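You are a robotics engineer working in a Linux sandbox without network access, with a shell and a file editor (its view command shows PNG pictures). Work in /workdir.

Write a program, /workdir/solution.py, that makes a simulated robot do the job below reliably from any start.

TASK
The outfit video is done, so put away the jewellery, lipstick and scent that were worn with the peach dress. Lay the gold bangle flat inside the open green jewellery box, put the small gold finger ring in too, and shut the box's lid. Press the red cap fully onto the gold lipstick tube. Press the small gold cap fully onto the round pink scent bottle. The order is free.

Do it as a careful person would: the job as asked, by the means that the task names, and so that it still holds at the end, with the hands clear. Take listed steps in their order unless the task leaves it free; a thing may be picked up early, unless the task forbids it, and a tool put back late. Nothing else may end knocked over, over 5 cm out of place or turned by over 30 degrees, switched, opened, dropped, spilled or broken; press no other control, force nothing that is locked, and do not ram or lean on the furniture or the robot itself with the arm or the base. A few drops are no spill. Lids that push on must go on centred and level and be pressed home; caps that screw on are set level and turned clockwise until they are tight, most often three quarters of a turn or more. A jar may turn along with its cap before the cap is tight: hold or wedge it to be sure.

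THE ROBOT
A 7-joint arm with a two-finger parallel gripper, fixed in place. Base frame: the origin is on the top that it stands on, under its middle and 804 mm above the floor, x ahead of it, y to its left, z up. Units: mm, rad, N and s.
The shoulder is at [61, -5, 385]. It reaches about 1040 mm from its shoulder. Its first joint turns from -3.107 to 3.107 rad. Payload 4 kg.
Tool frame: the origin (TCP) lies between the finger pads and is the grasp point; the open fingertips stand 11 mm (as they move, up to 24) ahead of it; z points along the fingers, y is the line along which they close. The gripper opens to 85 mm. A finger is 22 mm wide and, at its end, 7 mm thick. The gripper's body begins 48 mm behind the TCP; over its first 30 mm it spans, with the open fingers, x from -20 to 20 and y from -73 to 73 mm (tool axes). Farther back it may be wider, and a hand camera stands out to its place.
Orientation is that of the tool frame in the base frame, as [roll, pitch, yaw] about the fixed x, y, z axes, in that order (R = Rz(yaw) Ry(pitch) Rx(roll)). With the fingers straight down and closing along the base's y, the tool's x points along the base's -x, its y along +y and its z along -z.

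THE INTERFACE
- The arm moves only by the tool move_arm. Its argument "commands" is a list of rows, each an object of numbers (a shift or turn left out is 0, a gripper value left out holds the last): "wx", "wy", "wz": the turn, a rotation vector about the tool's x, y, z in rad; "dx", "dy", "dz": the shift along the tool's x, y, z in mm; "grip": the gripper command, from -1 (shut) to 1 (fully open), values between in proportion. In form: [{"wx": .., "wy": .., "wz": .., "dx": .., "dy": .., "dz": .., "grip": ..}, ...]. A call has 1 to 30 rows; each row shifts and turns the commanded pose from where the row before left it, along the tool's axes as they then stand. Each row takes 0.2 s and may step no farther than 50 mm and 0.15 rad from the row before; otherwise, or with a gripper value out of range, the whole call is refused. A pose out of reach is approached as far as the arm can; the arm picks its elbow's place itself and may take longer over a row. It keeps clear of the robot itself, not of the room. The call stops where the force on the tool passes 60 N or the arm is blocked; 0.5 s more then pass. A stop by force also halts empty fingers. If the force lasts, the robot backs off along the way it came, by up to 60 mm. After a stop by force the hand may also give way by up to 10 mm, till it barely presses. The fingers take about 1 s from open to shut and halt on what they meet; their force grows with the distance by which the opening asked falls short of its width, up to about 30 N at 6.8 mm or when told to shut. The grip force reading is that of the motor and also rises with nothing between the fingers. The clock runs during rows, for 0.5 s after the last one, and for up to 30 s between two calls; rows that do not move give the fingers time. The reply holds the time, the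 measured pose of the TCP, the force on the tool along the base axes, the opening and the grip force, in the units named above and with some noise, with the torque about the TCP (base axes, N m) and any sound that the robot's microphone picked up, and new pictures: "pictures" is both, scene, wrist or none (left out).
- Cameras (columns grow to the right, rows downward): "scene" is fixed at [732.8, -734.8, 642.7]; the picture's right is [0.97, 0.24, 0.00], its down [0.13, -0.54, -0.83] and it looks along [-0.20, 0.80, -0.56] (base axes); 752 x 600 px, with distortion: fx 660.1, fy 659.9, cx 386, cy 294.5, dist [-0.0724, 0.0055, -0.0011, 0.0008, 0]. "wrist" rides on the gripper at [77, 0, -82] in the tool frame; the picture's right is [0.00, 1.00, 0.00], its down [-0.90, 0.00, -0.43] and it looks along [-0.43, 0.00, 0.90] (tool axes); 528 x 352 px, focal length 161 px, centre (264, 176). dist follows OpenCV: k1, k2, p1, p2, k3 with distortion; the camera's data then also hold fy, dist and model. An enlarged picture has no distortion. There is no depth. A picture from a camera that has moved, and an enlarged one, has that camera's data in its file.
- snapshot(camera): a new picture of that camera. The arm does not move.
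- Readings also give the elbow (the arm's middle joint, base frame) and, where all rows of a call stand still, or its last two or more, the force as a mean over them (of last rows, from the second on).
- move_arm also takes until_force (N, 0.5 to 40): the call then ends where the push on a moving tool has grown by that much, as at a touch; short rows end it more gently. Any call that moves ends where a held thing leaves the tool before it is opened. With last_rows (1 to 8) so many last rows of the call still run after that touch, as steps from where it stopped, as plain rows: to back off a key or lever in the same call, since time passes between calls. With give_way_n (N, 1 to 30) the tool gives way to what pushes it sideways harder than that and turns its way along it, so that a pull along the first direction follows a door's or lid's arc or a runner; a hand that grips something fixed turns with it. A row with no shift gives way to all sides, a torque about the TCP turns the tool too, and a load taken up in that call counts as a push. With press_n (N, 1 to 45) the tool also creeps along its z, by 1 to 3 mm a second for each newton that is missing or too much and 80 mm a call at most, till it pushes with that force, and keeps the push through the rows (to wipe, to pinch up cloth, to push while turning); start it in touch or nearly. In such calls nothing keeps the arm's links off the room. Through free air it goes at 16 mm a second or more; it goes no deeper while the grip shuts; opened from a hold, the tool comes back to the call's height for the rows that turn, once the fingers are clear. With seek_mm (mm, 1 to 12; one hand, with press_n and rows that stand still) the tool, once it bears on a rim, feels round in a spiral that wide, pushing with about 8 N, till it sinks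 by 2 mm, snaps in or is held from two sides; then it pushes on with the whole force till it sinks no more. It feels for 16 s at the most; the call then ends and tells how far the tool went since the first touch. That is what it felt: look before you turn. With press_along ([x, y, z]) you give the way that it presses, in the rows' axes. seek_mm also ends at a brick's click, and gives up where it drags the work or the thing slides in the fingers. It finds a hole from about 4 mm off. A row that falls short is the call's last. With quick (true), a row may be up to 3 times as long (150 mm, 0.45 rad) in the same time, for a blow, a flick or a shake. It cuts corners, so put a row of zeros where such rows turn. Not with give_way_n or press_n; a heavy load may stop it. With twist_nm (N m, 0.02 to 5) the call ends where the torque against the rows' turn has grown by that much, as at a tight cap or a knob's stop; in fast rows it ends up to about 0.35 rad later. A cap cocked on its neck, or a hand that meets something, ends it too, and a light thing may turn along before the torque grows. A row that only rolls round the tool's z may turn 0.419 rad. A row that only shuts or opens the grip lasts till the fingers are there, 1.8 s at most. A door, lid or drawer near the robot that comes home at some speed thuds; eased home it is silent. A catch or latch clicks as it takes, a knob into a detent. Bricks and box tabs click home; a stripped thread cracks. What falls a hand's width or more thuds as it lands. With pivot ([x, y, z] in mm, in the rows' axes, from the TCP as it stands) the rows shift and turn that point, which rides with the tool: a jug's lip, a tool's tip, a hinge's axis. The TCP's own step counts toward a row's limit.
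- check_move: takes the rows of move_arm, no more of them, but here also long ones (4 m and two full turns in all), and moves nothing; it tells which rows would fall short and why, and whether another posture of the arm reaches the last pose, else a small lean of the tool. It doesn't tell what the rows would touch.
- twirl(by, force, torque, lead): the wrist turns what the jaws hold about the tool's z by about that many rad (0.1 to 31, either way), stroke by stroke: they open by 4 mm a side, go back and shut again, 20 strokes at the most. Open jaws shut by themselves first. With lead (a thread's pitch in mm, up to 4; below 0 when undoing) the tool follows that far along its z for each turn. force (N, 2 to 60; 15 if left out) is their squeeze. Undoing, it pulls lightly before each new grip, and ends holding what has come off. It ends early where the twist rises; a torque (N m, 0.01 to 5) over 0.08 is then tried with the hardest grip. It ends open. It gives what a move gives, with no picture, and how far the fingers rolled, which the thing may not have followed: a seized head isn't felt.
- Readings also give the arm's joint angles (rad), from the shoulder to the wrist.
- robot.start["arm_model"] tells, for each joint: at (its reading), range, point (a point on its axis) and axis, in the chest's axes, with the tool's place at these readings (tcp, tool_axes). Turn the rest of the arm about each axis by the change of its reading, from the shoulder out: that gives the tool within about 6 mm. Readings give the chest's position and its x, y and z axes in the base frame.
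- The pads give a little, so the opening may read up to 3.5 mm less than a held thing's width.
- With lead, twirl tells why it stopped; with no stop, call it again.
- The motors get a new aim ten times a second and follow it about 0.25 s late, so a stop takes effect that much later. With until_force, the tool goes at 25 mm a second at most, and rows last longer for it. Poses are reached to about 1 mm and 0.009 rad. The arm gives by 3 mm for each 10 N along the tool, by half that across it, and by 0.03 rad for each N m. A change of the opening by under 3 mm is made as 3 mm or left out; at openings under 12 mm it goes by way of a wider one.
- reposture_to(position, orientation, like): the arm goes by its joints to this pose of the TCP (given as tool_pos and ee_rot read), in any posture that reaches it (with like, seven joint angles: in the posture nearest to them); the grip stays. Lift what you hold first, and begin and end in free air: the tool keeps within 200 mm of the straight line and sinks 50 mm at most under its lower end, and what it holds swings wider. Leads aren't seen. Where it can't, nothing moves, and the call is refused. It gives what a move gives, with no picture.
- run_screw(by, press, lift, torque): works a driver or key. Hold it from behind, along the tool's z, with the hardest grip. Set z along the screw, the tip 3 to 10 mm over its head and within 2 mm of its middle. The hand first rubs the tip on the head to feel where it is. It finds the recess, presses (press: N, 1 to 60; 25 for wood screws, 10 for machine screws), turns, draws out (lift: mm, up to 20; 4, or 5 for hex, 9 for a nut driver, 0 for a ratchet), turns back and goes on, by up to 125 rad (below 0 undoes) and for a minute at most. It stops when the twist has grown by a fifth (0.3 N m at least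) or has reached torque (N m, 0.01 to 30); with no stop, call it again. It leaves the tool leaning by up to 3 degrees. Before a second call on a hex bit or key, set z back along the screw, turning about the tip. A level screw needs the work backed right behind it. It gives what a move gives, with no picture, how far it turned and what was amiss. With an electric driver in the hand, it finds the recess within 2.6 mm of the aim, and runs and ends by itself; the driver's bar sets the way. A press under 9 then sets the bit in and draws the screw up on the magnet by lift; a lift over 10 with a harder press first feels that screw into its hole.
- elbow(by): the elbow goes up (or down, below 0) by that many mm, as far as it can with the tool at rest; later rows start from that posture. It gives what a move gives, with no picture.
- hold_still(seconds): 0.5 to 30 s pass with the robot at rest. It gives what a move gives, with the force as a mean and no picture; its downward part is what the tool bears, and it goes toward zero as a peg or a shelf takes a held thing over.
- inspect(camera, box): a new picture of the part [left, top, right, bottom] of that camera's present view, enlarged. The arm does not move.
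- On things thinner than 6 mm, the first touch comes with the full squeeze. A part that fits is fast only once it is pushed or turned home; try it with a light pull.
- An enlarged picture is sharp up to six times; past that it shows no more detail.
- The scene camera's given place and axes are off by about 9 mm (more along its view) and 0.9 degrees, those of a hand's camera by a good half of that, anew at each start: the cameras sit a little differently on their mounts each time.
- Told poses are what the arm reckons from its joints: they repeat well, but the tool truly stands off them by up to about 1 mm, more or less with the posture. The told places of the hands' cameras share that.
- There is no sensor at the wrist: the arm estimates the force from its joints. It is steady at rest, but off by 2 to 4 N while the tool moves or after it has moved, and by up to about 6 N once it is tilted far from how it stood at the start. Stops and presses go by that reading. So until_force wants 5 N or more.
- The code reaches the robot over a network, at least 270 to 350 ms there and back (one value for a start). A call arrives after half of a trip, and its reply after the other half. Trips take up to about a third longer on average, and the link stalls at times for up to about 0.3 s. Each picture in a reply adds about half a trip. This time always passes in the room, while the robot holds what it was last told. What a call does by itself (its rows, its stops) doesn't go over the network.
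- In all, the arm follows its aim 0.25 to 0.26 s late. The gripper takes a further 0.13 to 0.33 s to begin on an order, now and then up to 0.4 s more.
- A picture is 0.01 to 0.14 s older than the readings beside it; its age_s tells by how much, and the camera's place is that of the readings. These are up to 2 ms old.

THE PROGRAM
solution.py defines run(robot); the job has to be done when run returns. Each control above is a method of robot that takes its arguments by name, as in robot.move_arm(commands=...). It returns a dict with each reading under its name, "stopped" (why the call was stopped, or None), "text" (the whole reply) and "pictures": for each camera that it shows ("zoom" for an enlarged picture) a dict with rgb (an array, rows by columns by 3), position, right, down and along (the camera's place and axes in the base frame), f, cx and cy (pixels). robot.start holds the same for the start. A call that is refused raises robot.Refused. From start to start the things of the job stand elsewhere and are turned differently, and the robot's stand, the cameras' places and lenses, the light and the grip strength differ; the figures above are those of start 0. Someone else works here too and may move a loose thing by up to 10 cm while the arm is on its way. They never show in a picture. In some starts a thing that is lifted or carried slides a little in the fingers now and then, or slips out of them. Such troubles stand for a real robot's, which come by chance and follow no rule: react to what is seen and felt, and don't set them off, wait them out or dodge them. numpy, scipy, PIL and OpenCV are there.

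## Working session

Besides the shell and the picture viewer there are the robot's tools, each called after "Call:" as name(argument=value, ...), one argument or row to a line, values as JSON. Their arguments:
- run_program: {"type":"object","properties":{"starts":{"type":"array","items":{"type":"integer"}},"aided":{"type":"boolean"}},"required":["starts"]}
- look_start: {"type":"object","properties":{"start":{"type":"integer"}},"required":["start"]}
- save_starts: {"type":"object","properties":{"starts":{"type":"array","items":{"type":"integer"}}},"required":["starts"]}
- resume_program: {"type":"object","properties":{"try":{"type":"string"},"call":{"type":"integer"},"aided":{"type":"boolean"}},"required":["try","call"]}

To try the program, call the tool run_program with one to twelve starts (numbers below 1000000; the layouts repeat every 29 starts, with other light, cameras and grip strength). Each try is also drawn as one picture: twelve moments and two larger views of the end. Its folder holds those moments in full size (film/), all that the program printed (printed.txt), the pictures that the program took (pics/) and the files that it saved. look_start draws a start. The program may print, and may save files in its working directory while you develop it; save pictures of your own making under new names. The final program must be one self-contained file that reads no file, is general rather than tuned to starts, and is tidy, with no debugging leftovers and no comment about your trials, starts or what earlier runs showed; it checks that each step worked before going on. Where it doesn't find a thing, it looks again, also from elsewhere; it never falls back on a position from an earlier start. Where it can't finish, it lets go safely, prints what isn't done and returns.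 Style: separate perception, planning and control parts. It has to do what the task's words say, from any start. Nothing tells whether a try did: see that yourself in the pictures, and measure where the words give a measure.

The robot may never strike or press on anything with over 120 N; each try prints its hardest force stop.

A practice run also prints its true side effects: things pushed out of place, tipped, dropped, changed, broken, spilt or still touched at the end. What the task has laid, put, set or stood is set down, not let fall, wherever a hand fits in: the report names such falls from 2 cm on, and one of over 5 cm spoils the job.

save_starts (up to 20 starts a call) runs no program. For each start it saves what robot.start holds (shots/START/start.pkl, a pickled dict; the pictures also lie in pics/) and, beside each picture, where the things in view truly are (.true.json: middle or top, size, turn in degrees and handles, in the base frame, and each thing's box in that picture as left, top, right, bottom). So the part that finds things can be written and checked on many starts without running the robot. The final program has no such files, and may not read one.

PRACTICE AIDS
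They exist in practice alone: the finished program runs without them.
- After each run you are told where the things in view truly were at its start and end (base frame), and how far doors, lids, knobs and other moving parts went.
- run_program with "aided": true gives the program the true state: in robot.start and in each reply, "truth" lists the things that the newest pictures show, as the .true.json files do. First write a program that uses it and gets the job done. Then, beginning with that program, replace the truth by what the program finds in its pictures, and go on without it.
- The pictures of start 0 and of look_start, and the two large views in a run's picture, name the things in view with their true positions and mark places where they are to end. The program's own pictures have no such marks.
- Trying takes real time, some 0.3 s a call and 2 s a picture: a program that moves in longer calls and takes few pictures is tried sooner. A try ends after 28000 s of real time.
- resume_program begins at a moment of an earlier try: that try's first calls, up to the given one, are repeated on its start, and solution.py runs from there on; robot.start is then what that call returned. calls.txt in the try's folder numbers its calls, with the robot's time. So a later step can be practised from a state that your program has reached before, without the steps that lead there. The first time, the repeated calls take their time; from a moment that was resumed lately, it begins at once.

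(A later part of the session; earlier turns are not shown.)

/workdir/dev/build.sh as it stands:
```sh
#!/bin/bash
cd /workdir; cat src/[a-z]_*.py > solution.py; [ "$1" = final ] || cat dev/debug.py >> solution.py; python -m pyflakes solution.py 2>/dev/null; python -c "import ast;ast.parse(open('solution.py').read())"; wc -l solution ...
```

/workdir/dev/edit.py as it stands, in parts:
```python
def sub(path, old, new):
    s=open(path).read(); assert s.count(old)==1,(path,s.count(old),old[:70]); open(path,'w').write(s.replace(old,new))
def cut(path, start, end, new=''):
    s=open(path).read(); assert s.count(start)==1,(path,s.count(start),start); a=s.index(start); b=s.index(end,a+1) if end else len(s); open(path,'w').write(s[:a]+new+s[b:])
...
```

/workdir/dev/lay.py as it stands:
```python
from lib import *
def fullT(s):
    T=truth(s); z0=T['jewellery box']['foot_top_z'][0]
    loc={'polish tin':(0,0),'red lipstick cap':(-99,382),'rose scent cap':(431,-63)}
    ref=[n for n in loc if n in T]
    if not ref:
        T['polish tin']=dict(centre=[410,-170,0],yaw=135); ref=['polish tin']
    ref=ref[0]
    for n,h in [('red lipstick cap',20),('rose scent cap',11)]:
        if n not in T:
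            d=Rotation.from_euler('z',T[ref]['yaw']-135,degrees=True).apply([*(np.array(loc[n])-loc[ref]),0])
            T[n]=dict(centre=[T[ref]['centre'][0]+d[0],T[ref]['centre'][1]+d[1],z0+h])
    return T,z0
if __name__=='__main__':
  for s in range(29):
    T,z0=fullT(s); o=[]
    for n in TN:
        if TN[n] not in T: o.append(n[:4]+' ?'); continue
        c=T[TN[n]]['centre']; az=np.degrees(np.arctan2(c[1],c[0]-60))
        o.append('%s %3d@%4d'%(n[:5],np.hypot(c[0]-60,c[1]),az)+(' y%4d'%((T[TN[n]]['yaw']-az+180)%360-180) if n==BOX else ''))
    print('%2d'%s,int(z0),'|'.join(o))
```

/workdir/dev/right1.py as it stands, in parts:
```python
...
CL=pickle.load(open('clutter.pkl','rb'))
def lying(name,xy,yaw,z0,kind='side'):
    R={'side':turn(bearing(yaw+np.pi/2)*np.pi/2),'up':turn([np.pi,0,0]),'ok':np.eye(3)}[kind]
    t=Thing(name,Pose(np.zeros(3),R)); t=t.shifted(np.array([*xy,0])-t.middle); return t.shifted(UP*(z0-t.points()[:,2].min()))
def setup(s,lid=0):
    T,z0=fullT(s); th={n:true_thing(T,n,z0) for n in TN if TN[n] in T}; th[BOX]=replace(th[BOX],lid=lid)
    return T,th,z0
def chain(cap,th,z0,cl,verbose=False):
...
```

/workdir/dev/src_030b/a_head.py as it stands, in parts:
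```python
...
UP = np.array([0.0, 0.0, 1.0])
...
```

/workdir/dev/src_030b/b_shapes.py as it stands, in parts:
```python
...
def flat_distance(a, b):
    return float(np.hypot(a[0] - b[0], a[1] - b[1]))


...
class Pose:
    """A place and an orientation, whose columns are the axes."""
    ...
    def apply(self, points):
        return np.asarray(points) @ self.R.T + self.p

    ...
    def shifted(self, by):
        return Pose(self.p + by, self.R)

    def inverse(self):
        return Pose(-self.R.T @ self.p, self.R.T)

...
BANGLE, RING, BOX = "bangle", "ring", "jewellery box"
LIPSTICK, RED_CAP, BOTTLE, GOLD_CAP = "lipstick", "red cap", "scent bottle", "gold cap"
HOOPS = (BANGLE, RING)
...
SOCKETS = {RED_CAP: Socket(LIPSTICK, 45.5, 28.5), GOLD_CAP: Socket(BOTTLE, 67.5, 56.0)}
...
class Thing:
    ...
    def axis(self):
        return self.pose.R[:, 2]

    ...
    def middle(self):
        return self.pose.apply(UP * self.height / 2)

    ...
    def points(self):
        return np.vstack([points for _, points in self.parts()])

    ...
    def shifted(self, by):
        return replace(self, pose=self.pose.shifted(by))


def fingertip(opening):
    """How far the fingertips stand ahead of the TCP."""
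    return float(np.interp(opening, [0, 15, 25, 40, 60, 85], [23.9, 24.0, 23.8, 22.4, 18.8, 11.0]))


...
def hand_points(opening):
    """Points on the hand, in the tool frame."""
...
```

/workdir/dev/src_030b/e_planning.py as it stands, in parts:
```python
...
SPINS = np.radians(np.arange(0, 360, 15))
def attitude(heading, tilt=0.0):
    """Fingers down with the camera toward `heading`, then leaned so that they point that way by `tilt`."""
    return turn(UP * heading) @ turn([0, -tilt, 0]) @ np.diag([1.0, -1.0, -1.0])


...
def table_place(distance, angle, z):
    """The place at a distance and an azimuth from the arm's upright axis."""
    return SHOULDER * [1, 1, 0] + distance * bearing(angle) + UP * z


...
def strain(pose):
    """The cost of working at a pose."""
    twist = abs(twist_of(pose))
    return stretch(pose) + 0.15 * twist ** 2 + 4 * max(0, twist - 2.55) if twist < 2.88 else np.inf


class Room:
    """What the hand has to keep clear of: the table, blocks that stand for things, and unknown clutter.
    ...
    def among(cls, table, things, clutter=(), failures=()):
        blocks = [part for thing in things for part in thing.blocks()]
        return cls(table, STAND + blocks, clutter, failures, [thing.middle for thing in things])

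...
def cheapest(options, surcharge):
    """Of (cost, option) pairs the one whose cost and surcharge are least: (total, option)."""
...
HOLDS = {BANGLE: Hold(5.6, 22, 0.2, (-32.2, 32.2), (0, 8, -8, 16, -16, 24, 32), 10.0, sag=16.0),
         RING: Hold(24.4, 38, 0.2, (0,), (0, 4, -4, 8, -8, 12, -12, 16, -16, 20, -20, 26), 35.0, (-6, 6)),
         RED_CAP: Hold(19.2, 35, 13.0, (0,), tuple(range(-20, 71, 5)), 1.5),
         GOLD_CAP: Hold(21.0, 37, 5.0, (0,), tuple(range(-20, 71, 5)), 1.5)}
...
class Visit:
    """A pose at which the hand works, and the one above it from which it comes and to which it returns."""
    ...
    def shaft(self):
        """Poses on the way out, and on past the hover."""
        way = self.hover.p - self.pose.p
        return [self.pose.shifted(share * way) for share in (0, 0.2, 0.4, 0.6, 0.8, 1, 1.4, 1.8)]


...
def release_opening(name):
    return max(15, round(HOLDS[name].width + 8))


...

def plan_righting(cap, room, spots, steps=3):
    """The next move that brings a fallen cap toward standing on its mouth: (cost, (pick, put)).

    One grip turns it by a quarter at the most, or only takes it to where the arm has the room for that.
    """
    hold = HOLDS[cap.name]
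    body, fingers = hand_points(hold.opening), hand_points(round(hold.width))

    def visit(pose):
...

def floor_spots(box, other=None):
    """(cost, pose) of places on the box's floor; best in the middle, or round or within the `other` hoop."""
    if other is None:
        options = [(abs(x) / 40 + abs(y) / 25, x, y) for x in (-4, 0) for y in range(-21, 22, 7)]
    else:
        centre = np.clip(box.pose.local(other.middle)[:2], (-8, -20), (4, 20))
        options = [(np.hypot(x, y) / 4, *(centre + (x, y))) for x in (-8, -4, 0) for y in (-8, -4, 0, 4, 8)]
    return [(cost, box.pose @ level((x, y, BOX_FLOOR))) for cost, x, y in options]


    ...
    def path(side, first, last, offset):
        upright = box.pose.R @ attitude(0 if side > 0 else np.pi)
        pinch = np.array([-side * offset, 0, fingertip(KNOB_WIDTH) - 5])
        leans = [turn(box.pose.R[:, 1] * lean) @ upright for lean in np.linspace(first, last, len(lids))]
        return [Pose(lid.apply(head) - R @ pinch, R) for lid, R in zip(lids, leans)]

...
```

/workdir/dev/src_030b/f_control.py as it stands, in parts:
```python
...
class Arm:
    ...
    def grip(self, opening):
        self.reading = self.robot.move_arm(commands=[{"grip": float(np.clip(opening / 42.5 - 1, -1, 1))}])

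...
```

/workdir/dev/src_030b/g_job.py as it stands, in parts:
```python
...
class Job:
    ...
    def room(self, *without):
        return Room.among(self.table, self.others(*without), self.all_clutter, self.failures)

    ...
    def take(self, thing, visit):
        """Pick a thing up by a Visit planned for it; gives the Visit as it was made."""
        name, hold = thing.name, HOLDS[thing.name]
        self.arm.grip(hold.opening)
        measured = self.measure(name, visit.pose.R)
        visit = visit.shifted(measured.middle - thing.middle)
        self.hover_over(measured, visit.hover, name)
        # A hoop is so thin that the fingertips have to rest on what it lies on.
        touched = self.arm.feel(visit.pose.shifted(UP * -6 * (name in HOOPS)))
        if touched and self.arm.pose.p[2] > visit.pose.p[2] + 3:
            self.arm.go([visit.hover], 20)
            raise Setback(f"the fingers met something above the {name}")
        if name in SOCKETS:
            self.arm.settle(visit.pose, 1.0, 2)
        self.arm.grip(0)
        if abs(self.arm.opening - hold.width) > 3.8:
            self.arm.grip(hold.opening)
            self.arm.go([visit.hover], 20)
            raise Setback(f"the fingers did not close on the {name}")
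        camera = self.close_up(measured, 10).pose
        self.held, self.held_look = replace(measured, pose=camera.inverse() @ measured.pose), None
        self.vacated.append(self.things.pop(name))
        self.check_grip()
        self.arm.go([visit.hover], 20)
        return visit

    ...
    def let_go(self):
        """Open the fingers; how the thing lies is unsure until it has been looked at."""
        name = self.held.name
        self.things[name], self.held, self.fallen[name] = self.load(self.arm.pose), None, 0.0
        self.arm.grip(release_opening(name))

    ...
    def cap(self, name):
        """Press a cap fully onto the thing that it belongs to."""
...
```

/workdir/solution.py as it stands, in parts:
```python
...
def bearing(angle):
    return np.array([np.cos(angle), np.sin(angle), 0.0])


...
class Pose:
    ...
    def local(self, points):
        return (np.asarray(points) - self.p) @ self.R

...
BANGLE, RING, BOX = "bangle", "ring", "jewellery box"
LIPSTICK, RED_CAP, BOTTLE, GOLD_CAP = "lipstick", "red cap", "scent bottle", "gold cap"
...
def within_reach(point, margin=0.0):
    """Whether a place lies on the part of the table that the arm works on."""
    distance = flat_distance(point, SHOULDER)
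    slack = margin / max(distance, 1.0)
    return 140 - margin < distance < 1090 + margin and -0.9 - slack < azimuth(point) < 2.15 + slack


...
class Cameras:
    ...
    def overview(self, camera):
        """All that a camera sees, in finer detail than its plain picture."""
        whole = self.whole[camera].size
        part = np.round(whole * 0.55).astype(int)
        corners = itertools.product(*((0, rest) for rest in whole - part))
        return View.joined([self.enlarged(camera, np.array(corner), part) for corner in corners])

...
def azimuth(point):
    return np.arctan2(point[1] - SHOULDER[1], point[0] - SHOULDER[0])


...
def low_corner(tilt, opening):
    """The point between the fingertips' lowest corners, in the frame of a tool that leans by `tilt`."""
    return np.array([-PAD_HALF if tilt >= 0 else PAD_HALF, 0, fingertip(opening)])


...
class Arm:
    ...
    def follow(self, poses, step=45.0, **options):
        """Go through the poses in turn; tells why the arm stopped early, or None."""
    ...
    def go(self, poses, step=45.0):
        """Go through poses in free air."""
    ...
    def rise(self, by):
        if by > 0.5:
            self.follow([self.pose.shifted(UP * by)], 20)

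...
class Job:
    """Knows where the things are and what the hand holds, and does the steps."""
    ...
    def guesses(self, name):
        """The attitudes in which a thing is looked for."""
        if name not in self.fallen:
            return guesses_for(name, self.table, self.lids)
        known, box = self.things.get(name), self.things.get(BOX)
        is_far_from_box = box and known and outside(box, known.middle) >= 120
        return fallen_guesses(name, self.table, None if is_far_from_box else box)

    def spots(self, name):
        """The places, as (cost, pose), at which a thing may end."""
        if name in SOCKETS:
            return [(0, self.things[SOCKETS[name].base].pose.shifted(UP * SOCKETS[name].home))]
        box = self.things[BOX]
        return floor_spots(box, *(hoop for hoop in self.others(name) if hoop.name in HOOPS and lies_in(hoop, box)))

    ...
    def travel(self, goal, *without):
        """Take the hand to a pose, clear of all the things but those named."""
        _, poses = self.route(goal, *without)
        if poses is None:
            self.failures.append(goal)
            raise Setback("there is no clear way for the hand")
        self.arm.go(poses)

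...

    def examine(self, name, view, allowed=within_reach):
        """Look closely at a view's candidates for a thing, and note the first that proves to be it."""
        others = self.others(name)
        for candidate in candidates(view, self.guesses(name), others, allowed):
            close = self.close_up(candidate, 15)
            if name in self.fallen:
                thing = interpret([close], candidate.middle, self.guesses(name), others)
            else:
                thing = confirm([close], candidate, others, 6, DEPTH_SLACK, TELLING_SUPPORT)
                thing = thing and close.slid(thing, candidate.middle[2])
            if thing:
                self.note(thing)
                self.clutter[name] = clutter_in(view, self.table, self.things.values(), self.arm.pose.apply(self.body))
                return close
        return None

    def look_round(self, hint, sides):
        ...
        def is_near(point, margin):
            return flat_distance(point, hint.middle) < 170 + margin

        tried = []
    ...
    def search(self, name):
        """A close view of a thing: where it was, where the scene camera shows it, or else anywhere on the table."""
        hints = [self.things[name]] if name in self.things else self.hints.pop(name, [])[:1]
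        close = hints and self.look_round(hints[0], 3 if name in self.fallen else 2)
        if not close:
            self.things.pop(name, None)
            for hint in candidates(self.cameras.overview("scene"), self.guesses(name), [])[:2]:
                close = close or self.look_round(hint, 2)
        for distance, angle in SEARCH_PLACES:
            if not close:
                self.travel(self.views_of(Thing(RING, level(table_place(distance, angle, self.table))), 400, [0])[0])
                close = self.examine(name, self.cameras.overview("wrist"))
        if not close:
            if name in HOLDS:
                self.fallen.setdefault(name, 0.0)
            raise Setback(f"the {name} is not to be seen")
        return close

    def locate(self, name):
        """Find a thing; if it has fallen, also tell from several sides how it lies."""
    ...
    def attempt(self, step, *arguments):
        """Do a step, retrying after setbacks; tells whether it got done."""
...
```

```bash
cd /workdir; cat > /tmp/e1.py <<'EOF'
import sys; sys.path.insert(0,'dev')
from edit import *
cut(P,'def plan_righting(','def floor_spots(','''def excess_width(thing, R):
    """By how much a cap that lies askew between the fingers of a tool is wider than its girth."""
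    return max(0, round(np.ptp(thing.points() @ R[:, 1]) - HOLDS[thing.name].width)) if thing.name in SOCKETS else 0


def plan_righting(cap, room, spots, steps=3):
    """The next move that brings a fallen cap toward standing on its mouth: (cost, (pick, put)).

    One grip turns it by a quarter at the most, or only takes it to where the arm has the room for that.
    """
    hold, outlooks = HOLDS[cap.name], {}
    fingers = hand_points(round(hold.width))

    def visit(pose):
        return Visit(pose, pose.shifted(UP * 35))

    def effort(pose):
        return max(strain(pose), strain(visit(pose).hover))

    def risk(pose, pick):
        return room.risk(visit(pose).shaft(), hand_points(hold.opening + excess_width(cap, pick.R)))

    def moves(tilt, headings, swings):
        """The best pick at this lean, and the ways to put the cap down again, swung by one of the angles."""
        picks = []
        for heading in headings:
            R = attitude(heading, tilt)
            pose = Pose(cap.middle - R[:, 2] * (fingertip(hold.width) - 5), R)
            pose = pose.shifted(UP * max(0, room.table + 1.5 - pose.apply(fingers)[:, 2].min()))
            picks.append((effort(pose) + 0.5 * abs(tilt) + excess_width(cap, R) / 10, pose))
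        cost, pick = cheapest(picks, lambda pose: risk(pose, pose))
        if pick is None:
            return
        held = replace(cap, pose=pick.inverse() @ cap.pose)
        for swing, spot, heading in itertools.product(swings, spots, SPINS[::2]):
            R = attitude(heading, tilt + swing)
            upward = round((R @ held.axis)[2])
            if -0.6 < tilt + swing < 1.1 and upward >= max(cap.axis[2] - 0.1, 2 - steps):
                pose = Pose(spot - R @ held.middle, R)
                lowest = pose.apply(np.vstack([fingers, held.points()]))[:, 2].min()
                pose = pose.shifted(UP * (room.table - lowest))
                way = flat_distance(spot, cap.middle) / 200
                yield cost + effort(pose) + way + 4 * (1 - upward), (pick, pose, replace(cap, pose=pose @ held.pose))

    def surcharge(move):
        pick, put, laid = move
        cost, lie = risk(put, pick), (*np.round(laid.middle[:2]), *np.round(laid.axis * 3))
        if laid.axis[2] < 0.7 and cost < np.inf:
            if lie not in outlooks:
                outlooks[lie] = plan_righting(laid, room, [laid.middle], 1 - round(laid.axis[2]))[0]
            cost += outlooks[lie] / 2
        return cost

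    def best(headings, swings):
        tilts = np.radians((-33, 0, 20, 40, 57))
        return cheapest([move for tilt in tilts for move in moves(tilt, headings, swings)], surcharge)

    # A cap that is as long as it is wide can also be taken by its ends; any cap can be carried askew.
    quarters = np.array((0, 1, 2, 3) if abs(cap.height - hold.width) < 2 else (0, 2))
    square = SPINS if abs(cap.axis[2]) > 0.7 else np.arctan2(cap.axis[1], cap.axis[0]) + np.pi / 2 * quarters
    cost, move = best(square, (-np.pi / 2, 0, np.pi / 2))
    if move is None and steps > 2:
        cost, move = best(SPINS, (0,))
    return cost, move and (visit(move[0]), visit(move[1]))


''')
sub(J,'''        name, hold = thing.name, HOLDS[thing.name]
        self.arm.grip(hold.opening)
''','''        name, hold, excess = thing.name, HOLDS[thing.name], excess_width(thing, visit.pose.R)
        self.arm.grip(hold.opening + excess)
''')
sub(J,'''        if abs(self.arm.opening - hold.width) > 3.8:
            self.arm.grip(hold.opening)
''','''        if not -3.8 < self.arm.opening - hold.width < 3.8 + excess:
            self.arm.grip(hold.opening + excess)
''')
sub(J,'''        self.arm.grip(release_opening(name))''','''        self.arm.grip(max(release_opening(name), self.arm.opening + 8))''')
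EOF
python /tmp/e1.py; cat dev/edit.py; dev/build.sh; cd dev; export OMP_NUM_THREADS=1; (python right1.py 'range(0,29,2)' 1 > /tmp/r1.txt 2>&1 &  python right1.py 'range(1,29,2)' 2 > /tmp/r2.txt 2>&1; wait); cat /tmp/r1.txt /tmp/r2.txt | cut -c1-200
```

```text
def sub(path, old, new):
    s=open(path).read(); assert s.count(old)==1,(path,s.count(old),old[:70]); open(path,'w').write(s.replace(old,new))
def cut(path, start, end, new=''):
    s=open(path).read(); assert s.count(start)==1,(path,s.count(start),start); a=s.index(start); b=s.index(end,a+1) if end else len(s); open(path,'w').write(s[:a]+new+s[b:])
B,V,C,P,F,J=['src/%s.py'%n for n in ('b_shapes','c_vision','d_cameras','e_planning','f_control','g_job')]
2182 solution.py
0 1 2 2 2 2 2 6s
2 2 2 2 X-1(gol up d837 az29 gap 23) X-1(gol up d791 az29 gap 12) 3 4s
4 1 1 2 X-1(gol up d911 az-16 gap 30) X-1(gol side d968 az-23 gap 30) X-1(gol up d879 az-12 gap 30) 2s
6 2 1 2 X-1(gol up d971 az-24 gap 30) X-1(gol side d1024 az-19 gap 30) 2 3s
8 X-1(red side d922 az3 gap 28) 2 X-1(red side d1010 az2 gap 30) 3 3 2 12s
10 2 1 2 X-1(gol side d939 az-24 gap 30) X-1(gol up d793 az-15 gap 30) 3 5s
12 2 1 2 2 2 2 4s
14 1 2 2 2 X-9(gol up d539 az-24 gap 30) X-1(gol up d803 az-21 gap 30) 10s
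16 2 2 1 2 X-1(gol up d751 az-27 gap 1) 2 5s
18 2 2 2 X-9(gol up d713 az-31 gap 30) X-1(gol up d914 az-34 gap 28) 3 10s
20 1 2 2 2 2 2 5s
22 1 2 2 2 X-1(gol up d837 az-31 gap 30) 1 3s
24 1 1 2 2 2 2 4s
26 2 1 2 2 X-1(gol up d913 az-22 gap 2) X-1(gol side d990 az-23 gap 30) 3s
28 2 2 2 2 2 1 5s
fail 0.2111111111111111 90
1 2 1 2 2 2 X-1(gol up d844 az28 gap 1) 3s
3 1 2 2 2 2 2 6s
5 1 2 2 X-1(gol side d796 az-20 gap 7) 2 2 3s
7 2 2 1 1 2 2 5s
9 2 2 2 2 3 X-1(gol up d865 az-25 gap 5) 6s
11 1 2 1 2 2 1 6s
13 1 1 2 2 X-9(gol up d847 az-14 gap 30) X-1(gol up d859 az-23 gap 1) 8s
15 2 1 2 2 2 2 7s
17 1 2 1 X-1(gol side d942 az-21 gap 30) 2 2 4s
19 2 1 2 2 3 2 8s
21 2 2 2 1 2 2 5s
23 1 1 2 2 2 2 4s
25 2 2 2 2 2 2 6s
27 2 1 1 2 1 X-1(gol side d976 az-19 gap 30) 2s
fail 0.08333333333333333 84
```

```bash
cd /workdir/dev; export OMP_NUM_THREADS=1; cat > right3.py <<'EOF'
from right1 import *
for s,d,az in eval(sys.argv[1]):
    T,th,z0=setup(s); xy=table_place(d,np.radians(az),0)[:2]
    print(s,d,az,{n[:6]:t.middle[:2].round().tolist() for n,t in th.items() if n in (BOX,BOTTLE,GOLD_CAP)},xy.round())
    print(chain(lying(GOLD_CAP,xy,0.3,z0,'up'),th,z0,CL.get(s,()),True))
EOF
python right3.py '[(14,539,-24),(18,713,-31),(13,847,-14),(10,793,-15),(14,803,-21),(22,837,-31)]'
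```

```text
14 539 -24 {'jewell': [616.0, -91.0], 'scent ': [659.0, -253.0], 'gold c': [771.0, -233.0]} [ 552. -219.]
  cost 20.2 [(array([ 552., -219.,   25.]), 0, np.float64(0.94)), (array([ 552., -219.,   25.]), 0, np.float64(0.94))]
  cost 20.2 [(array([ 552., -219.,   25.]), 0, np.float64(0.94)), (array([ 552., -219.,   25.]), 0, np.float64(0.94))]
  cost 20.2 [(array([ 552., -219.,   25.]), 0, np.float64(0.94)), (array([ 552., -219.,   25.]), 0, np.float64(0.94))]
  cost 20.2 [(array([ 552., -219.,   25.]), 0, np.float64(0.94)), (array([ 552., -219.,   25.]), 0, np.float64(0.94))]
  cost 20.2 [(array([ 552., -219.,   25.]), 0, np.float64(0.94)), (array([ 552., -219.,   25.]), 0, np.float64(0.94))]
-9
18 713 -31 {'jewell': [453.0, 99.0], 'scent ': [774.0, -468.0], 'gold c': [841.0, -303.0]} [ 671. -367.]
  cost 21.5 [(array([ 671., -357.,   28.]), 33, np.float64(1.87)), (array([ 392., -117.,   28.]), 33, np.float64(0.59))]
  cost 19.1 [(array([ 392., -117.,   28.]), 33, np.float64(0.59)), (array([ 392., -117.,   28.]), 33, np.float64(0.59))]
  cost 19.1 [(array([ 392., -117.,   28.]), 33, np.float64(0.59)), (array([ 392., -117.,   28.]), 33, np.float64(0.59))]
  cost 19.1 [(array([ 392., -117.,   28.]), 33, np.float64(0.59)), (array([ 392., -117.,   28.]), 33, np.float64(0.59))]
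  cost 19.1 [(array([ 392., -117.,   28.]), 33, np.float64(0.59)), (array([ 392., -117.,   28.]), 33, np.float64(0.59))]
-9
13 847 -14 {'jewell': [583.0, 7.0], 'scent ': [847.0, -379.0], 'gold c': [841.0, -233.0]} [ 882. -205.]
  cost 30.8 [(array([ 872., -208.,   24.]), 33, np.float64(-2.51)), (array([ 612., -160.,   24.]), 33, np.float64(1.07))]/workdir/dev/right1.py:18: RuntimeWarning: invalid value encountered in arccos
  if verbose: print('  cost %.1f'%c,[(x.pose.p.round(),round(np.degrees(np.arccos(-x.pose.R[2,2]))),round(twist_of(x.pose),2)) for x in v])
Traceback (most recent call last):
  File "/workdir/dev/right3.py", line 5, in <module>
    print(chain(lying(GOLD_CAP,xy,0.3,z0,'up'),th,z0,CL.get(s,()),True))
          ~~~~~^^^^^^^^^^^^^^^^^^^^^^^^^^^^^^^^^^^^^^^^^^^^^^^^^^^^^^^^
  File "/workdir/dev/right1.py", line 18, in chain
    if verbose: print('  cost %.1f'%c,[(x.pose.p.round(),round(np.degrees(np.arccos(-x.pose.R[2,2]))),round(twist_of(x.pose),2)) for x in v])
                                                         ~~~~~^^^^^^^^^^^^^^^^^^^^^^^^^^^^^^^^^^^^^^^
ValueError: cannot convert float NaN to integer
```

```bash
cd /workdir; sed -i 's|cost += outlooks\[lie\] / 2|cost += outlooks[lie]|' src/e_planning.py; cd dev; export OMP_NUM_THREADS=1; sed -i 's/np.arccos(-x.pose.R\[2,2\])/np.arccos(min(1,-x.pose.R[2,2]))/; s/round(twist_of(x.pose),2)/"%.2f"%twist_of(x.pose)/' right1.py; cat >> right3.py <<'EOF'
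    cap=lying(GOLD_CAP,xy,0.3,z0,'up'); room=Room.among(z0,[t for n,t in th.items() if n not in (GOLD_CAP,*HOOPS)],CL.get(s,()))
    fingers=hand_points(21)
    for tilt in np.radians((-33,0,10,20,30,40,50,57)):
        o=''
        for h in SPINS:
            R=attitude(h,tilt); pose=Pose(cap.middle-R[:,2]*(fingertip(21)-5),R); pose=pose.shifted(UP*max(0,room.table+1.5-pose.apply(fingers)[:,2].min())); v=Visit(pose,pose.shifted(UP*35))
            o+='s' if max(strain(pose),strain(v.hover))==np.inf else 'r' if room.risk(v.shaft(),hand_points(37))==np.inf else 'O'
        print('   %3d'%np.degrees(tilt),o)
EOF
time python right3.py '[(14,539,-24),(13,847,-14),(10,793,-15),(14,803,-21),(22,837,-31)]'
```

```text
14 539 -24 {'jewell': [616.0, -91.0], 'scent ': [659.0, -253.0], 'gold c': [771.0, -233.0]} [ 552. -219.]
  cost 27.9 [(array([ 539., -211.,   20.]), 57, '-0.21'), (array([ 546., -208.,   22.]), 33, '2.25')]
  cost 10.4 [(array([ 558., -228.,   24.]), 33, '-0.48'), (array([ 538., -211.,   18.]), 57, '-0.21')]
2
   -33 rrrrrrrrOOssOOOOOOOOOOrr
     0 OOOOOOOOOOssOOOOOOOOOOOO
    10 OOOOOOOOOOssOOOOOOOOOOOO
    20 OOOOOOOOOOssOOOOOOOOOOOO
    29 OOOOOOOOOOssOOOOOOOOOOOO
    40 OOOOOOOrsssssrrrrrrrrOOO
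    50 OOOOOOOssssssssrrrrrrOOO
    57 OOOOOOOssssssssrrrrrrOOO
13 847 -14 {'jewell': [583.0, 7.0], 'scent ': [847.0, -379.0], 'gold c': [841.0, -233.0]} [ 882. -205.]
  cost 49.5 [(array([ 866., -205.,   20.]), 57, '0.36'), (array([ 614., -157.,   22.]), 33, '1.06')]
  cost 15.8 [(array([ 604., -175.,   24.]), 20, '1.54'), (array([ 767., -120.,   24.]), 20, '1.36')]
  cost 6.1 [(array([ 765., -123.,   24.]), 33, '-1.69'), (array([ 832., -218.,   18.]), 57, '-1.06')]
3
   -33 sssssssssOOsOOssssssssss
     0 ssssssssssssssssssssssss
    10 ssssssssssssssssssssssss
    20 ssssssssssssssssssssssss
    29 OOsssssssssssssssssssOOO
    40 OOOsssssssssssssssssOOOO
    50 OOOsssssssssssssssssOOOO
    57 OOOsssssssssssssssssOOOO
10 793 -15 {'jewell': [529.0, 14.0], 'scent ': [895.0, -310.0], 'gold c': [912.0, -233.0]} [ 826. -205.]
-1
   -33 sssssssOOOOsOOOOssssssss
     0 ssssssssssssssssssssssss
    10 ssssssssssssssssssssssss
    20 OOOsssssssssssssssssOOOO
    29 OOOOsssssssssssssssOOOOO
    40 OOOOsssssssssssssssOOOOO
    50 OOOOsssssssssssssssOOOOO
    57 OOOOsssssssssssssssOOOOO
14 803 -21 {'jewell': [616.0, -91.0], 'scent ': [659.0, -253.0], 'gold c': [771.0, -233.0]} [ 810. -288.]
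-1
   -33 sssssssOOOssrOOsssssssss
     0 ssssssssssssssssssssssss
    10 ssssssssssssssssssssssss
    20 OOssssssssssssssssssOOOO
    29 OOOssssssssssssssssOOOOO
    40 OOOssssssssssssssssOOOOO
    50 rOOssssssssssssssssOOOOr
    57 rOOssssssssssssssssOOOOr
22 837 -31 {'jewell': [511.0, -35.0], 'scent ': [889.0, -484.0], 'gold c': [841.0, -303.0]} [ 777. -431.]
-1
   -33 sssssssOOOsOOOssssssssss
     0 ssssssssssssssssssssssss
    10 ssssssssssssssssssssssss
    20 sssssssssssssssssssssOOs
    29 OsssssssssssssssssssOOOO
    40 OOsssssssssssssssssOOOOO
    50 OOsssssssssssssssssOOOOO
    57 OOsssssssssssssssssOOOOO
real	0m9.127s
user	0m8.985s
sys	0m0.066s
```

```bash
cd /workdir; cat dev/exp_drop.py; cat dev/hooktest.py | head -30; cd dev; export OMP_NUM_THREADS=1; python right1.py '[8,15,8,15,14,18]' 5 | cut -c1-200
```

```text
import pickle
def run(robot):
    rb=_resumed(robot); job=Job(rb); arm=job.arm
    name='rose scent cap' if arm.pose.p[0]>500 else 'red lipstick cap'
    p=arm.pose; d=bearing(azimuth(p.p)+(-1.57 if name[1]=='e' else 3.0))
    arm.go([Pose(p.p+UP*40,turn(p.R[:,1]*(0.25 if name[1]=='e' else 0.1))@p.R)]); p=arm.pose; arm.go([p])
    rows=[dict(zip(('dx','dy','dz'),map(float,p.R.T@d*25))) for i in range(3)]; rows[0]['grip']=0.0
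    arm.reading=rb.move_arm(commands=rows); arm.reading=rb.hold_still(seconds=3)
    r=rb.snapshot(camera='wrist'); r2=rb.snapshot(camera='scene')
    t=[t for t in r['truth']+r2['truth'] if t['name']==name]; print(t); c=np.array(t[0]['centre'])
    arm.grip(35); data=[]
    for spin in (0,1.3,2.6,-1.3,-2.6):
      for tilt in (-0.35,0.3,0.7) if spin==0 else (-0.35,):
        R=attitude(azimuth(c)+spin,tilt); ray=R@turn([0,-0.2,0])@UP; pose=Pose(c-230*ray-R@job.cameras.seat.p,R)
        try: job.travel(pose)
        except Setback as e: print(spin,e); continue
        v=job.cameras.close_up(arm.pose,c,35); cv2.imwrite('v%d.jpg'%len(data),v.rgb[:,:,::-1]); data.append((v.rgb,v.pose.p,v.pose.R,v.f,v.centre))
    pickle.dump((t,data),open('drop.pkl','wb'))
s=open('/workdir/solution.py').read()
s=s.replace("    options = []\n    for (cost, opening, beyond, side","    options = []; manners=[m for m in manners if m[3] and m[4]==_TILT[0]]\n    for (cost, opening, beyond, side")
s=s.replace("for distance in (20, 30, 45, 65, 90)","for distance in (30,)")
s=s.replace("as_it_lies = unease(0, 0, 0)","as_it_lies = np.inf")
s+='''
_TILT=[0]
def _run(robot):
    job=Job(robot); job.attempt(job.get_bearings)
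    def one():
        r=job.locate(RING); d=plan_drawing(r,job.room(RING))
        if not d: print(_TILT,'no plan'); return
        job.draw_out(r); print(_TILT,'way',d.way[:2].round(),'moved',(job.things[RING].middle-r.middle)[:2].round(1))
    for t in (30,-30,42,-42,52,60):
        _TILT[0]=t; job.attempt(one)
'''
open('/workdir/solution.py','w').write(s)
8 2 2 X-1(red side d1033 az0 gap 30) 2 3 2 11s
15 2 2 2 3 2 2 15s
8 2 X-1(red side d1006 az7 gap 30) X-1(red side d969 az7 gap 30) 2 3 1 7s
15 2 2 2 2 2 2 9s
14 1 1 2 X-1(gol up d682 az-28 gap 27) 2 2 4s
18 1 1 2 3 3 2 5s
fail 0.1111111111111111 36
```

```bash
cd /workdir; grep -h "fit ring.*INHAND" runs/02[3-9]*/log.txt runs/030*/log.txt | awk '{printf "%.1f\n",$6}' | sort | uniq -c; grep "REL ring" runs/02[3-9]*/log.txt runs/030*/log.txt | awk '{t=$(NF); if (t=="SLID") t=$(NF-1); if (t>10) print}' | cut -c6-150 | head -30
```

```text
      3 0.0
      6 0.1
      5 0.2
      6 0.3
      5 0.5
      2 0.6
      5 0.7
     13 0.8
     34 0.9
    173 1.0
023_start31/log.txt:   #112 REL ring [ 51.66  -1.51 107.5 ] believed [-2.37  0.05 22.26] tilt 180 SLID
023_start31/log.txt:   #138 REL ring [-0.01 -0.15 21.5 ] believed [-2.12 -0.   22.81] tilt 180 
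023_start44/log.txt:   #126 REL ring [-0.35  0.22 19.8 ] believed [ 0.17 -0.71 23.45] tilt 18 SLID
024_start103/log.txt:   #126 REL ring [ 4.24 26.52 58.86] believed [-1.59 -0.34 22.2 ] tilt 65 SLID
024_start105/log.txt:   #129 REL ring [ -0.91 -39.11  76.56] believed [-4.6   0.08 21.82] tilt 180 SLID
024_start105/log.txt:   #163 REL ring [-1.08 -0.43 21.81] believed [ 1.13 -1.21 21.69] tilt 179 
025_start103/log.txt:   #130 REL ring [ 0.08  4.31 52.49] believed [ 0.01 -0.18 23.16] tilt 180 SLID
025_start110/log.txt:   #125 REL ring [88.66 67.17 92.36] believed [-2.48  0.44 21.7 ] tilt 180 SLID
025_start110/log.txt:   #160 REL ring [-0.78 -0.63 22.  ] believed [-1.46  0.43 21.68] tilt 180 
025_start110/log.txt:   #162 REL ring [ 17.02  37.16 107.33] believed [-1.46  0.43 21.68] tilt 180 SLID
025_start110/log.txt:   #195 REL ring [-0.39  0.52 22.  ] believed [-1.49  0.41 21.8 ] tilt 180 
025_start112/log.txt:   #122 REL ring [ 29.95  27.7  107.36] believed [-1.17 -1.27 21.25] tilt 180 SLID
025_start112/log.txt:   #155 REL ring [-1.02 -0.16 22.  ] believed [-1.74 -0.72 20.88] tilt 180 
025_start114/log.txt:   #122 REL ring [ 2.85  7.77 36.29] believed [-0.69 -0.41 22.61] tilt 19 
028_start124/log.txt:   #158 REL ring [ 22.41  13.74 107.68] believed [-1.43  0.84 21.83] tilt 180 SLID
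028_start124/log.txt:   #192 REL ring [-3.06 -0.13 22.31] believed [-0.84 -2.45 22.47] tilt 179 
029_start142/log.txt:   #127 REL ring [ 3.06 -3.04 70.31] believed [-0.46 -0.13 21.76] tilt 180 SLID
029_start144/log.txt:   #131 REL ring [104.55 150.6  904.86] believed [-0.34  1.12 22.19] tilt 66 SLID
030_start144/log.txt:   #127 REL ring [ 67.33 207.78 920.34] believed [-0.13  0.88 22.45] tilt 92 SLID
030_start159/log.txt:   #129 REL ring [ 33.63  44.88 174.  ] believed [-0.98 -0.27 22.47] tilt 180 SLID
030_start159/log.txt:   #166 REL ring [-4.95  1.06 22.26] believed [-6.35 -0.24 21.93] tilt 177 
030_start159/log.txt:   #169 REL ring [-5.83 -0.93 21.68] believed [-6.35 -0.24 21.93] tilt 177 SLID
030_start160/log.txt:   #134 REL ring [ 39.34 144.36 167.17] believed [-0.62 -0.24 21.83] tilt 43 SLID
030_start173/log.txt:   #128 REL ring [-35.44 -19.85 206.67] believed [-0.73  1.02 21.3 ] tilt 94 SLID
030_start173/log.txt:   #163 REL ring [ 0.76 -0.03 21.1 ] believed [-0.42  1.09 21.35] tilt 180 
```

```bash
cd /workdir; grep -E "fit ring.*sup 0\.[0-6].*INHAND" runs/02[3-9]*/log.txt runs/030*/log.txt | cut -c6-140 | sed 's/  */ /g' | awk '{print $1,$2,$7}' | tr '\n' ';'
```

```text
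023_start31/log.txt: #164 0.04;023_start36/log.txt: #110 0.28;023_start44/log.txt: #128 0.62;023_start52/log.txt: #109 0.25;024_start100/log.txt: #124 0.46;024_start101/log.txt: #126 0.10;024_start105/log.txt: #126 0.68;024_start105/log.txt: #162 0.21;024_start106/log.txt: #158 0.00;024_start106/log.txt: #158 0.00;024_start108/log.txt: #127 0.10;024_start109/log.txt: #122 0.47;025_start112/log.txt: #119 0.32;025_start112/log.txt: #154 0.50;025_start114/log.txt: #158 0.14;025_start116/log.txt: #127 0.68;025_start119/log.txt: #123 0.13;025_start120/log.txt: #122 0.64;028_start123/log.txt: #152 0.05;028_start124/log.txt: #120 0.17;028_start124/log.txt: #155 0.45;028_start124/log.txt: #191 0.23;028_start125/log.txt: #122 0.23;028_start128/log.txt: #119 0.26;028_start131/log.txt: #130 0.13;029_start135/log.txt: #121 0.45;029_start138/log.txt: #124 0.34;029_start140/log.txt: #123 0.68;030_start156/log.txt: #234 0.32;030_start156/log.txt: #395 0.33;
```

```bash
cd /workdir; python - <<'EOF'
import cv2,numpy as np,glob
L=[('025_start119',123),('028_start123',152),('028_start124',120),('028_start125',122),('028_start128',119),('028_start131',130),('029_start135',121),('029_start138',124)]
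ims=[]
for d,n in L:
    f=glob.glob('runs/%s/o%03d_ring.jpg'%(d,n))
    im=cv2.resize(cv2.imread(f[0]),(360,240)); cv2.putText(im,'%s %d'%(d[4:],n),(4,16),0,.5,(255,255,255),1); ims.append(im)
cv2.imwrite('/tmp/m.png',np.vstack([np.hstack(ims[:4]),np.hstack(ims[4:])]))
EOF
grep -n -B3 -A3 "#122 fit ring" runs/028_start125/log.txt | cut -c1-150
```

```text
198-   #118 fit ring 1 sup 0.95 [589.43 -96.96  -4.23] moved [-0.05  0.18 -0.27] rot [0. 0. 0.]  ERR [-0.57  0.04 -0.33] tilt 0
199-   #119 t 221.8 rows 5  F [589.9, -97.0, 18.8] [-3.141, 0.007, -0.262] f [-0.9, -0.7, 0.6] w 37.5 q [-0.2  1.1 -0.   1.5  0.1  0.6 -0.1]  stopped 
200-   #120 t 223.7 rows 1 g=-1.00  [589.7, -97.1, 19.9] [-3.141, 0.003, -0.262] f [-0.2, -1.1, 1.8] w 24.9 q [-0.2  1.1 -0.   1.5  0.1  0.6 -0.1]  
201:   #122 fit ring 1 sup 0.23 [ 1.13  0.87 23.59] moved [ 0.   -0.14  0.  ] rot [0. 0. 0.]  INHAND
202:   #122 fit ring 1 sup 0.98 [ 0.09  0.54 23.43] moved [-1.06 -0.32 -0.16] rot [ 0.06  0.7  -0.15]  INHAND
203-   #123 REL ring [-0.14 -0.08 22.3 ] believed [ 1.12  0.86 21.69] tilt 0 
204-   #123 t 225.9 rows 1   [589.1, -97.1, 37.3] [3.141, -0.001, -0.262] f [0.1, -0.1, -1.2] w 24.9 q [-0.2  1.  -0.   1.5  0.1  0.6 -0.1]  
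205-   #124 watch jewellery box here 0.72 off 0 there 0.72 off 0 
```

View /tmp/m.png

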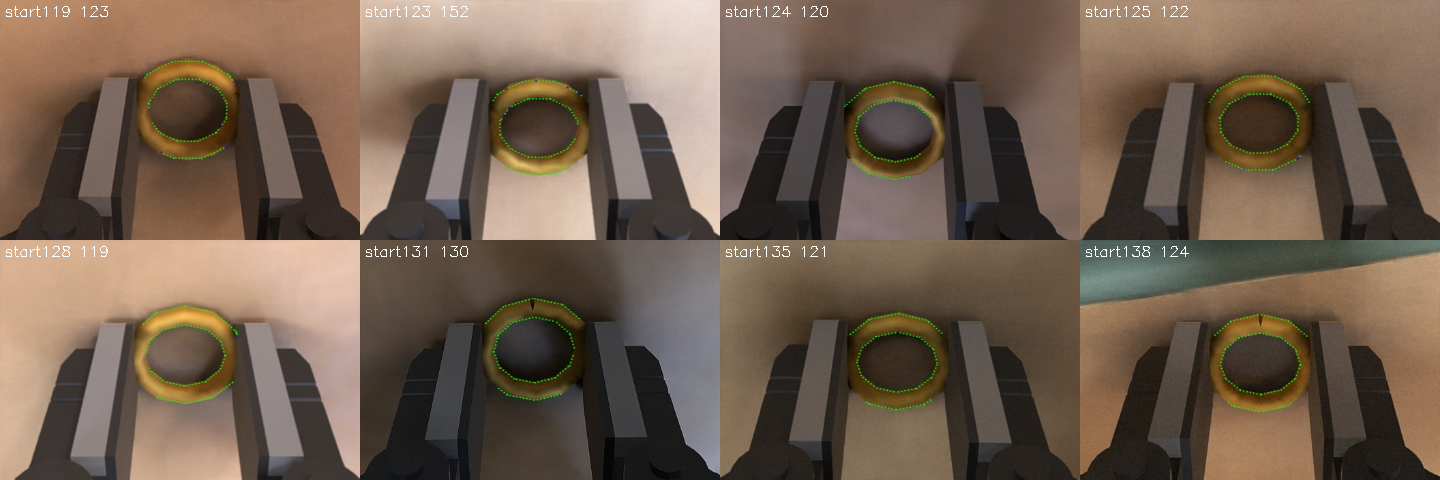

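```bash
cd /workdir; cat > /tmp/e2.py <<'EOF'
import sys; sys.path.insert(0,'dev')
from edit import *
sub(J,'''    def spots(self, name):''','''    def is_on_table(self, point, margin=0.0):
        return within_reach(point, margin) and (not self.edge or self.edge.local(point)[0] < 25 + margin)

    def spots(self, name):''')
sub(J,'''    def examine(self, name, view, allowed=within_reach):''','''    def examine(self, name, view, allowed):''')
sub(J,'''            return flat_distance(point, hint.middle) < 170 + margin
''','''            return flat_distance(point, hint.middle) < 170 + margin and self.is_on_table(point, margin)
''')
sub(J,'''self.guesses(name), [])[:2]:''','''self.guesses(name), [], self.is_on_table)[:2]:''')
sub(J,'''self.cameras.overview("wrist"))''','''self.cameras.overview("wrist"), self.is_on_table)''')
EOF
python /tmp/e2.py; dev/build.sh; cat > dev/inject_cap.py <<'EOF'

# ---- practice only: lay the red cap down crosswise, far out, as after a slip ----
def _run(robot):
    job=Job(robot); job.attempt(job.get_bearings)
    def spoil():
        cap=job.locate(RED_CAP); a=job.arm
        # knock it over sideways with the shut fingers, gently
        a.grip(0); side=bearing(azimuth(cap.middle)+np.pi/2*_SIDE)
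        R=attitude(azimuth(cap.middle),0.8); tip=cap.pose.p+UP*30
        start=Pose(tip-side*30-R@low_corner(0.8,0),R)
        job.travel(start.shifted(UP*50)); a.go([start],10); a.follow([start.shifted(side*28)],4); a.rise(60)
        job.fallen[RED_CAP]=20
    job.attempt(spoil)
    print(job.attempt(job.cap,RED_CAP))
_SIDE=1
EOF
cat dev/inject_cap.py >> solution.py
```

```text
2185 solution.py
```

Call:
run_program(
  starts=[131,8],
  aided=true,
)

```text
start 131: the program ran to its end; ended at 186 s after 102 calls; force stops 0; side effects: lipstick cap tipped; picture: runs/040_start131/film.png
truly, at the start (base frame, mm): bangle middle [479.0, -89.0, 3.0], turned 107.0 degrees; jewellery box top [661.0, 49.0, 6.0], turned -108.0 degrees; ring middle [616.0, -69.0, 2.0], turned -79.0 degrees; jewellery box middle [661.0, 49.0, 25.0], turned -108.0 degrees; jewellery box lid middle [640.0, -17.0, 109.0], turned to 100.0 degrees (shut 0.0, open 100.0); red lipstick middle [828.0, 30.0, 32.0], turned 166.0 degrees; rose scent bottle middle [468.0, 3.0, 35.0], turned 6.0 degrees; polish lid middle [640.0, 180.0, 15.0], turned 0.0 degrees; polish tin middle [640.0, 180.0, 8.0], turned 0.0 degrees; boot lace end middle [611.0, 494.0, 181.0]; rose scent cap middle [290.0, -80.0, 11.0], turned 0.0 degrees
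truly, at the end (base frame, mm): bangle middle [479.0, -89.0, 3.0], turned 107.0 degrees; ring middle [616.0, -69.0, 2.0], turned -79.0 degrees; jewellery box middle [661.0, 49.0, 25.0], turned -108.0 degrees; jewellery box lid middle [640.0, -17.0, 109.0], turned to 100.0 degrees (shut 0.0, open 100.0); red lipstick middle [828.0, 30.0, 32.0], turned 166.0 degrees; rose scent bottle middle [468.0, 3.0, 35.0], turned 6.0 degrees; red lipstick cap middle [980.0, -3.0, 10.0], turned 0.0 degrees; polish dauber middle [730.0, 170.0, 37.0], turned 0.0 degrees; polish lid middle [640.0, 180.0, 15.0], turned 0.0 degrees; polish tin middle [640.0, 180.0, 8.0], turned 0.0 degrees; third bench drawer middle [663.0, 58.0, -127.0], slid to -0.0 (shut 0.0, open 340.0); shoe brush middle [700.0, 275.0, 20.0], turned 5.0 degrees; fourth bench drawer middle [1168.0, 58.0, -127.0], slid to 0.0 (shut 0.0, open 340.0)
truly, parts that move: jewellery box lid turns from 0 (shut) to 100 (open) degrees: 100 at the start, 100 to 100 on the way, 100 at the end; third bench drawer slides from 0 (shut) to 340 (open) mm: -0 at the start, -0 to -0 on the way, -0 at the end; second bench drawer slides from 0 (shut) to 340 (open) mm: 0 at the start, 0 to 0 on the way, 0 at the end; fourth bench drawer slides from 0 (shut) to 340 (open) mm: 0 at the start, 0 to 0 on the way, 0 at the end
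Setback: the hand cannot take the red cap as it lies.
Setback: the hand cannot take the red cap as it lies.
Setback: the hand cannot take the red cap as it lies.
Setback: the hand cannot take the red cap as it lies.
False

start 8: the program ran to its end; ended at 216 s after 107 calls; force stops 0; side effects: lipstick cap tipped; picture: runs/040_start8/film.png
truly, at the start (base frame, mm): bangle middle [470.0, 60.0, 3.0], turned 108.0 degrees; jewellery box top [703.0, -35.0, 6.0], turned -177.0 degrees; ring middle [392.0, 76.0, 2.0], turned 52.0 degrees; jewellery box middle [703.0, -35.0, 25.0], turned -177.0 degrees; jewellery box lid middle [634.0, -39.0, 109.0], turned to 100.0 degrees (shut 0.0, open 100.0); red lipstick middle [956.0, 91.0, 32.0], turned -141.0 degrees; rose scent bottle middle [304.0, 82.0, 35.0], turned -165.0 degrees; polish lid middle [640.0, 180.0, 15.0], turned 0.0 degrees; polish tin middle [640.0, 180.0, 8.0], turned 0.0 degrees; boot lace end middle [611.0, 494.0, 181.0]; shoe brush middle [700.0, 275.0, 20.0], turned 5.0 degrees; polish dauber middle [730.0, 170.0, 37.0], turned 0.0 degrees; boot lace end middle [689.0, 494.0, 181.0]; rose scent cap middle [290.0, -80.0, 11.0], turned 0.0 degrees; boot lace end middle [721.0, 489.0, 181.0]; laced boot middle [647.0, 481.0, 118.0], turned 90.0 degrees
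truly, at the end (base frame, mm): bangle middle [470.0, 60.0, 3.0], turned 108.0 degrees; jewellery box top [703.0, -35.0, 6.0], turned -177.0 degrees; ring middle [392.0, 76.0, 2.0], turned 52.0 degrees; jewellery box middle [703.0, -35.0, 25.0], turned -177.0 degrees; jewellery box lid middle [634.0, -39.0, 109.0], turned to 100.0 degrees (shut 0.0, open 100.0); red lipstick middle [956.0, 91.0, 32.0], turned -141.0 degrees; rose scent bottle middle [304.0, 82.0, 35.0], turned -165.0 degrees; red lipstick cap middle [980.0, -3.0, 10.0], turned -1.0 degrees; polish dauber middle [730.0, 170.0, 37.0], turned 0.0 degrees; polish lid middle [640.0, 180.0, 15.0], turned 0.0 degrees; polish tin middle [640.0, 180.0, 8.0], turned 0.0 degrees; shoe brush middle [700.0, 275.0, 20.0], turned 5.0 degrees
truly, parts that move: jewellery box lid turns from 0 (shut) to 100 (open) degrees: 100 at the start, 100 to 100 on the way, 100 at the end
Setback: the hand cannot take the red cap as it lies.
Setback: the hand cannot take the red cap as it lies.
Setback: the hand cannot take the red cap as it lies.
Setback: the hand cannot take the red cap as it lies.
False
```

```bash
cd /workdir/dev; export OMP_NUM_THREADS=1; cat > right4.py <<'EOF'
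from right1 import *
for s,xy,yaw,lid in eval(sys.argv[1]):
    T,th,z0=setup(s,lid); cap=lying(RED_CAP,xy,yaw,z0)
    print(chain(cap,th,z0,CL.get(s,()),True))
    room=Room.among(z0,[t for n,t in th.items() if n not in (RED_CAP,*HOOPS)],CL.get(s,()))
    fingers=hand_points(19)
    for tilt in np.radians((-33,0,10,20,30,40,50,57)):
        o=''
        for h in SPINS:
            R=attitude(h,tilt); pose=Pose(cap.middle-R[:,2]*(fingertip(19)-5),R); pose=pose.shifted(UP*max(0,room.table+1.5-pose.apply(fingers)[:,2].min())); v=Visit(pose,pose.shifted(UP*35))
            o+='s' if max(strain(pose),strain(v.hover))==np.inf else 'r' if room.risk(v.shaft(),hand_points(35+excess_width(cap,R)))==np.inf else 'O'
        print('   %3d'%np.degrees(tilt),o)
EOF
python right4.py '[(8,(980,-3),1.57,0),(15,(980,-3),1.57,0)]'; grep -E "interpret|plan" ../runs/040_start8/log.txt | head -5 | cut -c1-200
```

```text
  cost 20.0 [(array([968.,  -3.,  27.]), 40, '0.00'), (array([476.,  71.,  27.]), 40, '-2.53')]
  cost 4.7 [(array([479.,  55.,  28.]), 33, '-0.47'), (array([479.,  44.,  30.]), 57, '2.41')]
2
   -33 ssssssssssssssssssssssss
     0 ssssssssssssssssssssssss
    10 ssssssssssssssssssssssss
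    20 ssssssssssssssssssssssss
    29 ssssssssssssssssssssssss
    40 OOsssssssssssssssssssssO
    50 OOOsssssssssssssssssssrO
    57 OOOsssssssssssssssssssrO
  cost 25.8 [(array([968.,  -3.,  27.]), 40, '0.00'), (array([616., -81.,  27.]), 40, '2.04')]
  cost 8.0 [(array([600., -69.,  24.]), 57, '0.24'), (array([493., -89.,  35.]), 33, '0.15')]
2
   -33 ssssssssssssssssssssssss
     0 ssssssssssssssssssssssss
    10 ssssssssssssssssssssssss
    20 ssssssssssssssssssssssss
    29 ssssssssssssssssssssssss
    40 OOsssssssssssssssssssssO
    50 OOOsssssssssssssssssssOr
    57 OOOsssssssssssssssssssOr
   #65 interpret (array([979.01,  -1.51,   9.62]), 'axis', array([-0., -1.,  0.]), 'ERR [-0.99  1.49 -0.38] tilt 90')
   #71 interpret (array([979.08,  -2.28,   9.22]), 'axis', array([0.01, 1.  , 0.  ]), 'ERR [-0.92  0.72 -0.78] tilt 90')
   #77 interpret (array([979.17,  -2.16,   9.61]), 'axis', array([ 0.,  1., -0.]), 'ERR [-0.83  0.84 -0.39] tilt 90')
   #83 interpret (array([979.24,  -2.17,  10.26]), 'axis', array([ 0.01,  1.  , -0.  ]), 'ERR [-0.76  0.83  0.26] tilt 90')
   #89 interpret (array([979.16,  -2.41,   9.64]), 'axis', array([ 0.01,  1.  , -0.  ]), 'ERR [-0.84  0.59 -0.36] tilt 90')
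```

```bash
cd /workdir; python - <<'EOF'
s=open('dev/inject_cap.py').read()
s=s.replace("job.attempt(job.get_bearings)\n","job.attempt(job.get_bearings); job.attempt(job.stow,BANGLE); job.attempt(job.stow,RING); job.attempt(job.shut_lid,BOX)\n")
s=s.replace("side=bearing(azimuth(cap.middle)+np.pi/2*_SIDE)","side=bearing(azimuth(cap.middle)+np.pi/2*(1 if job.things[BOX].middle[1]<0 else 1.45))")
s=s.replace("side*30","side*34").replace("side*28","side*34")
open('dev/inject_cap.py','w').write(s)
EOF
dev/build.sh; cat dev/inject_cap.py >> solution.py
```

```text
2185 solution.py
```

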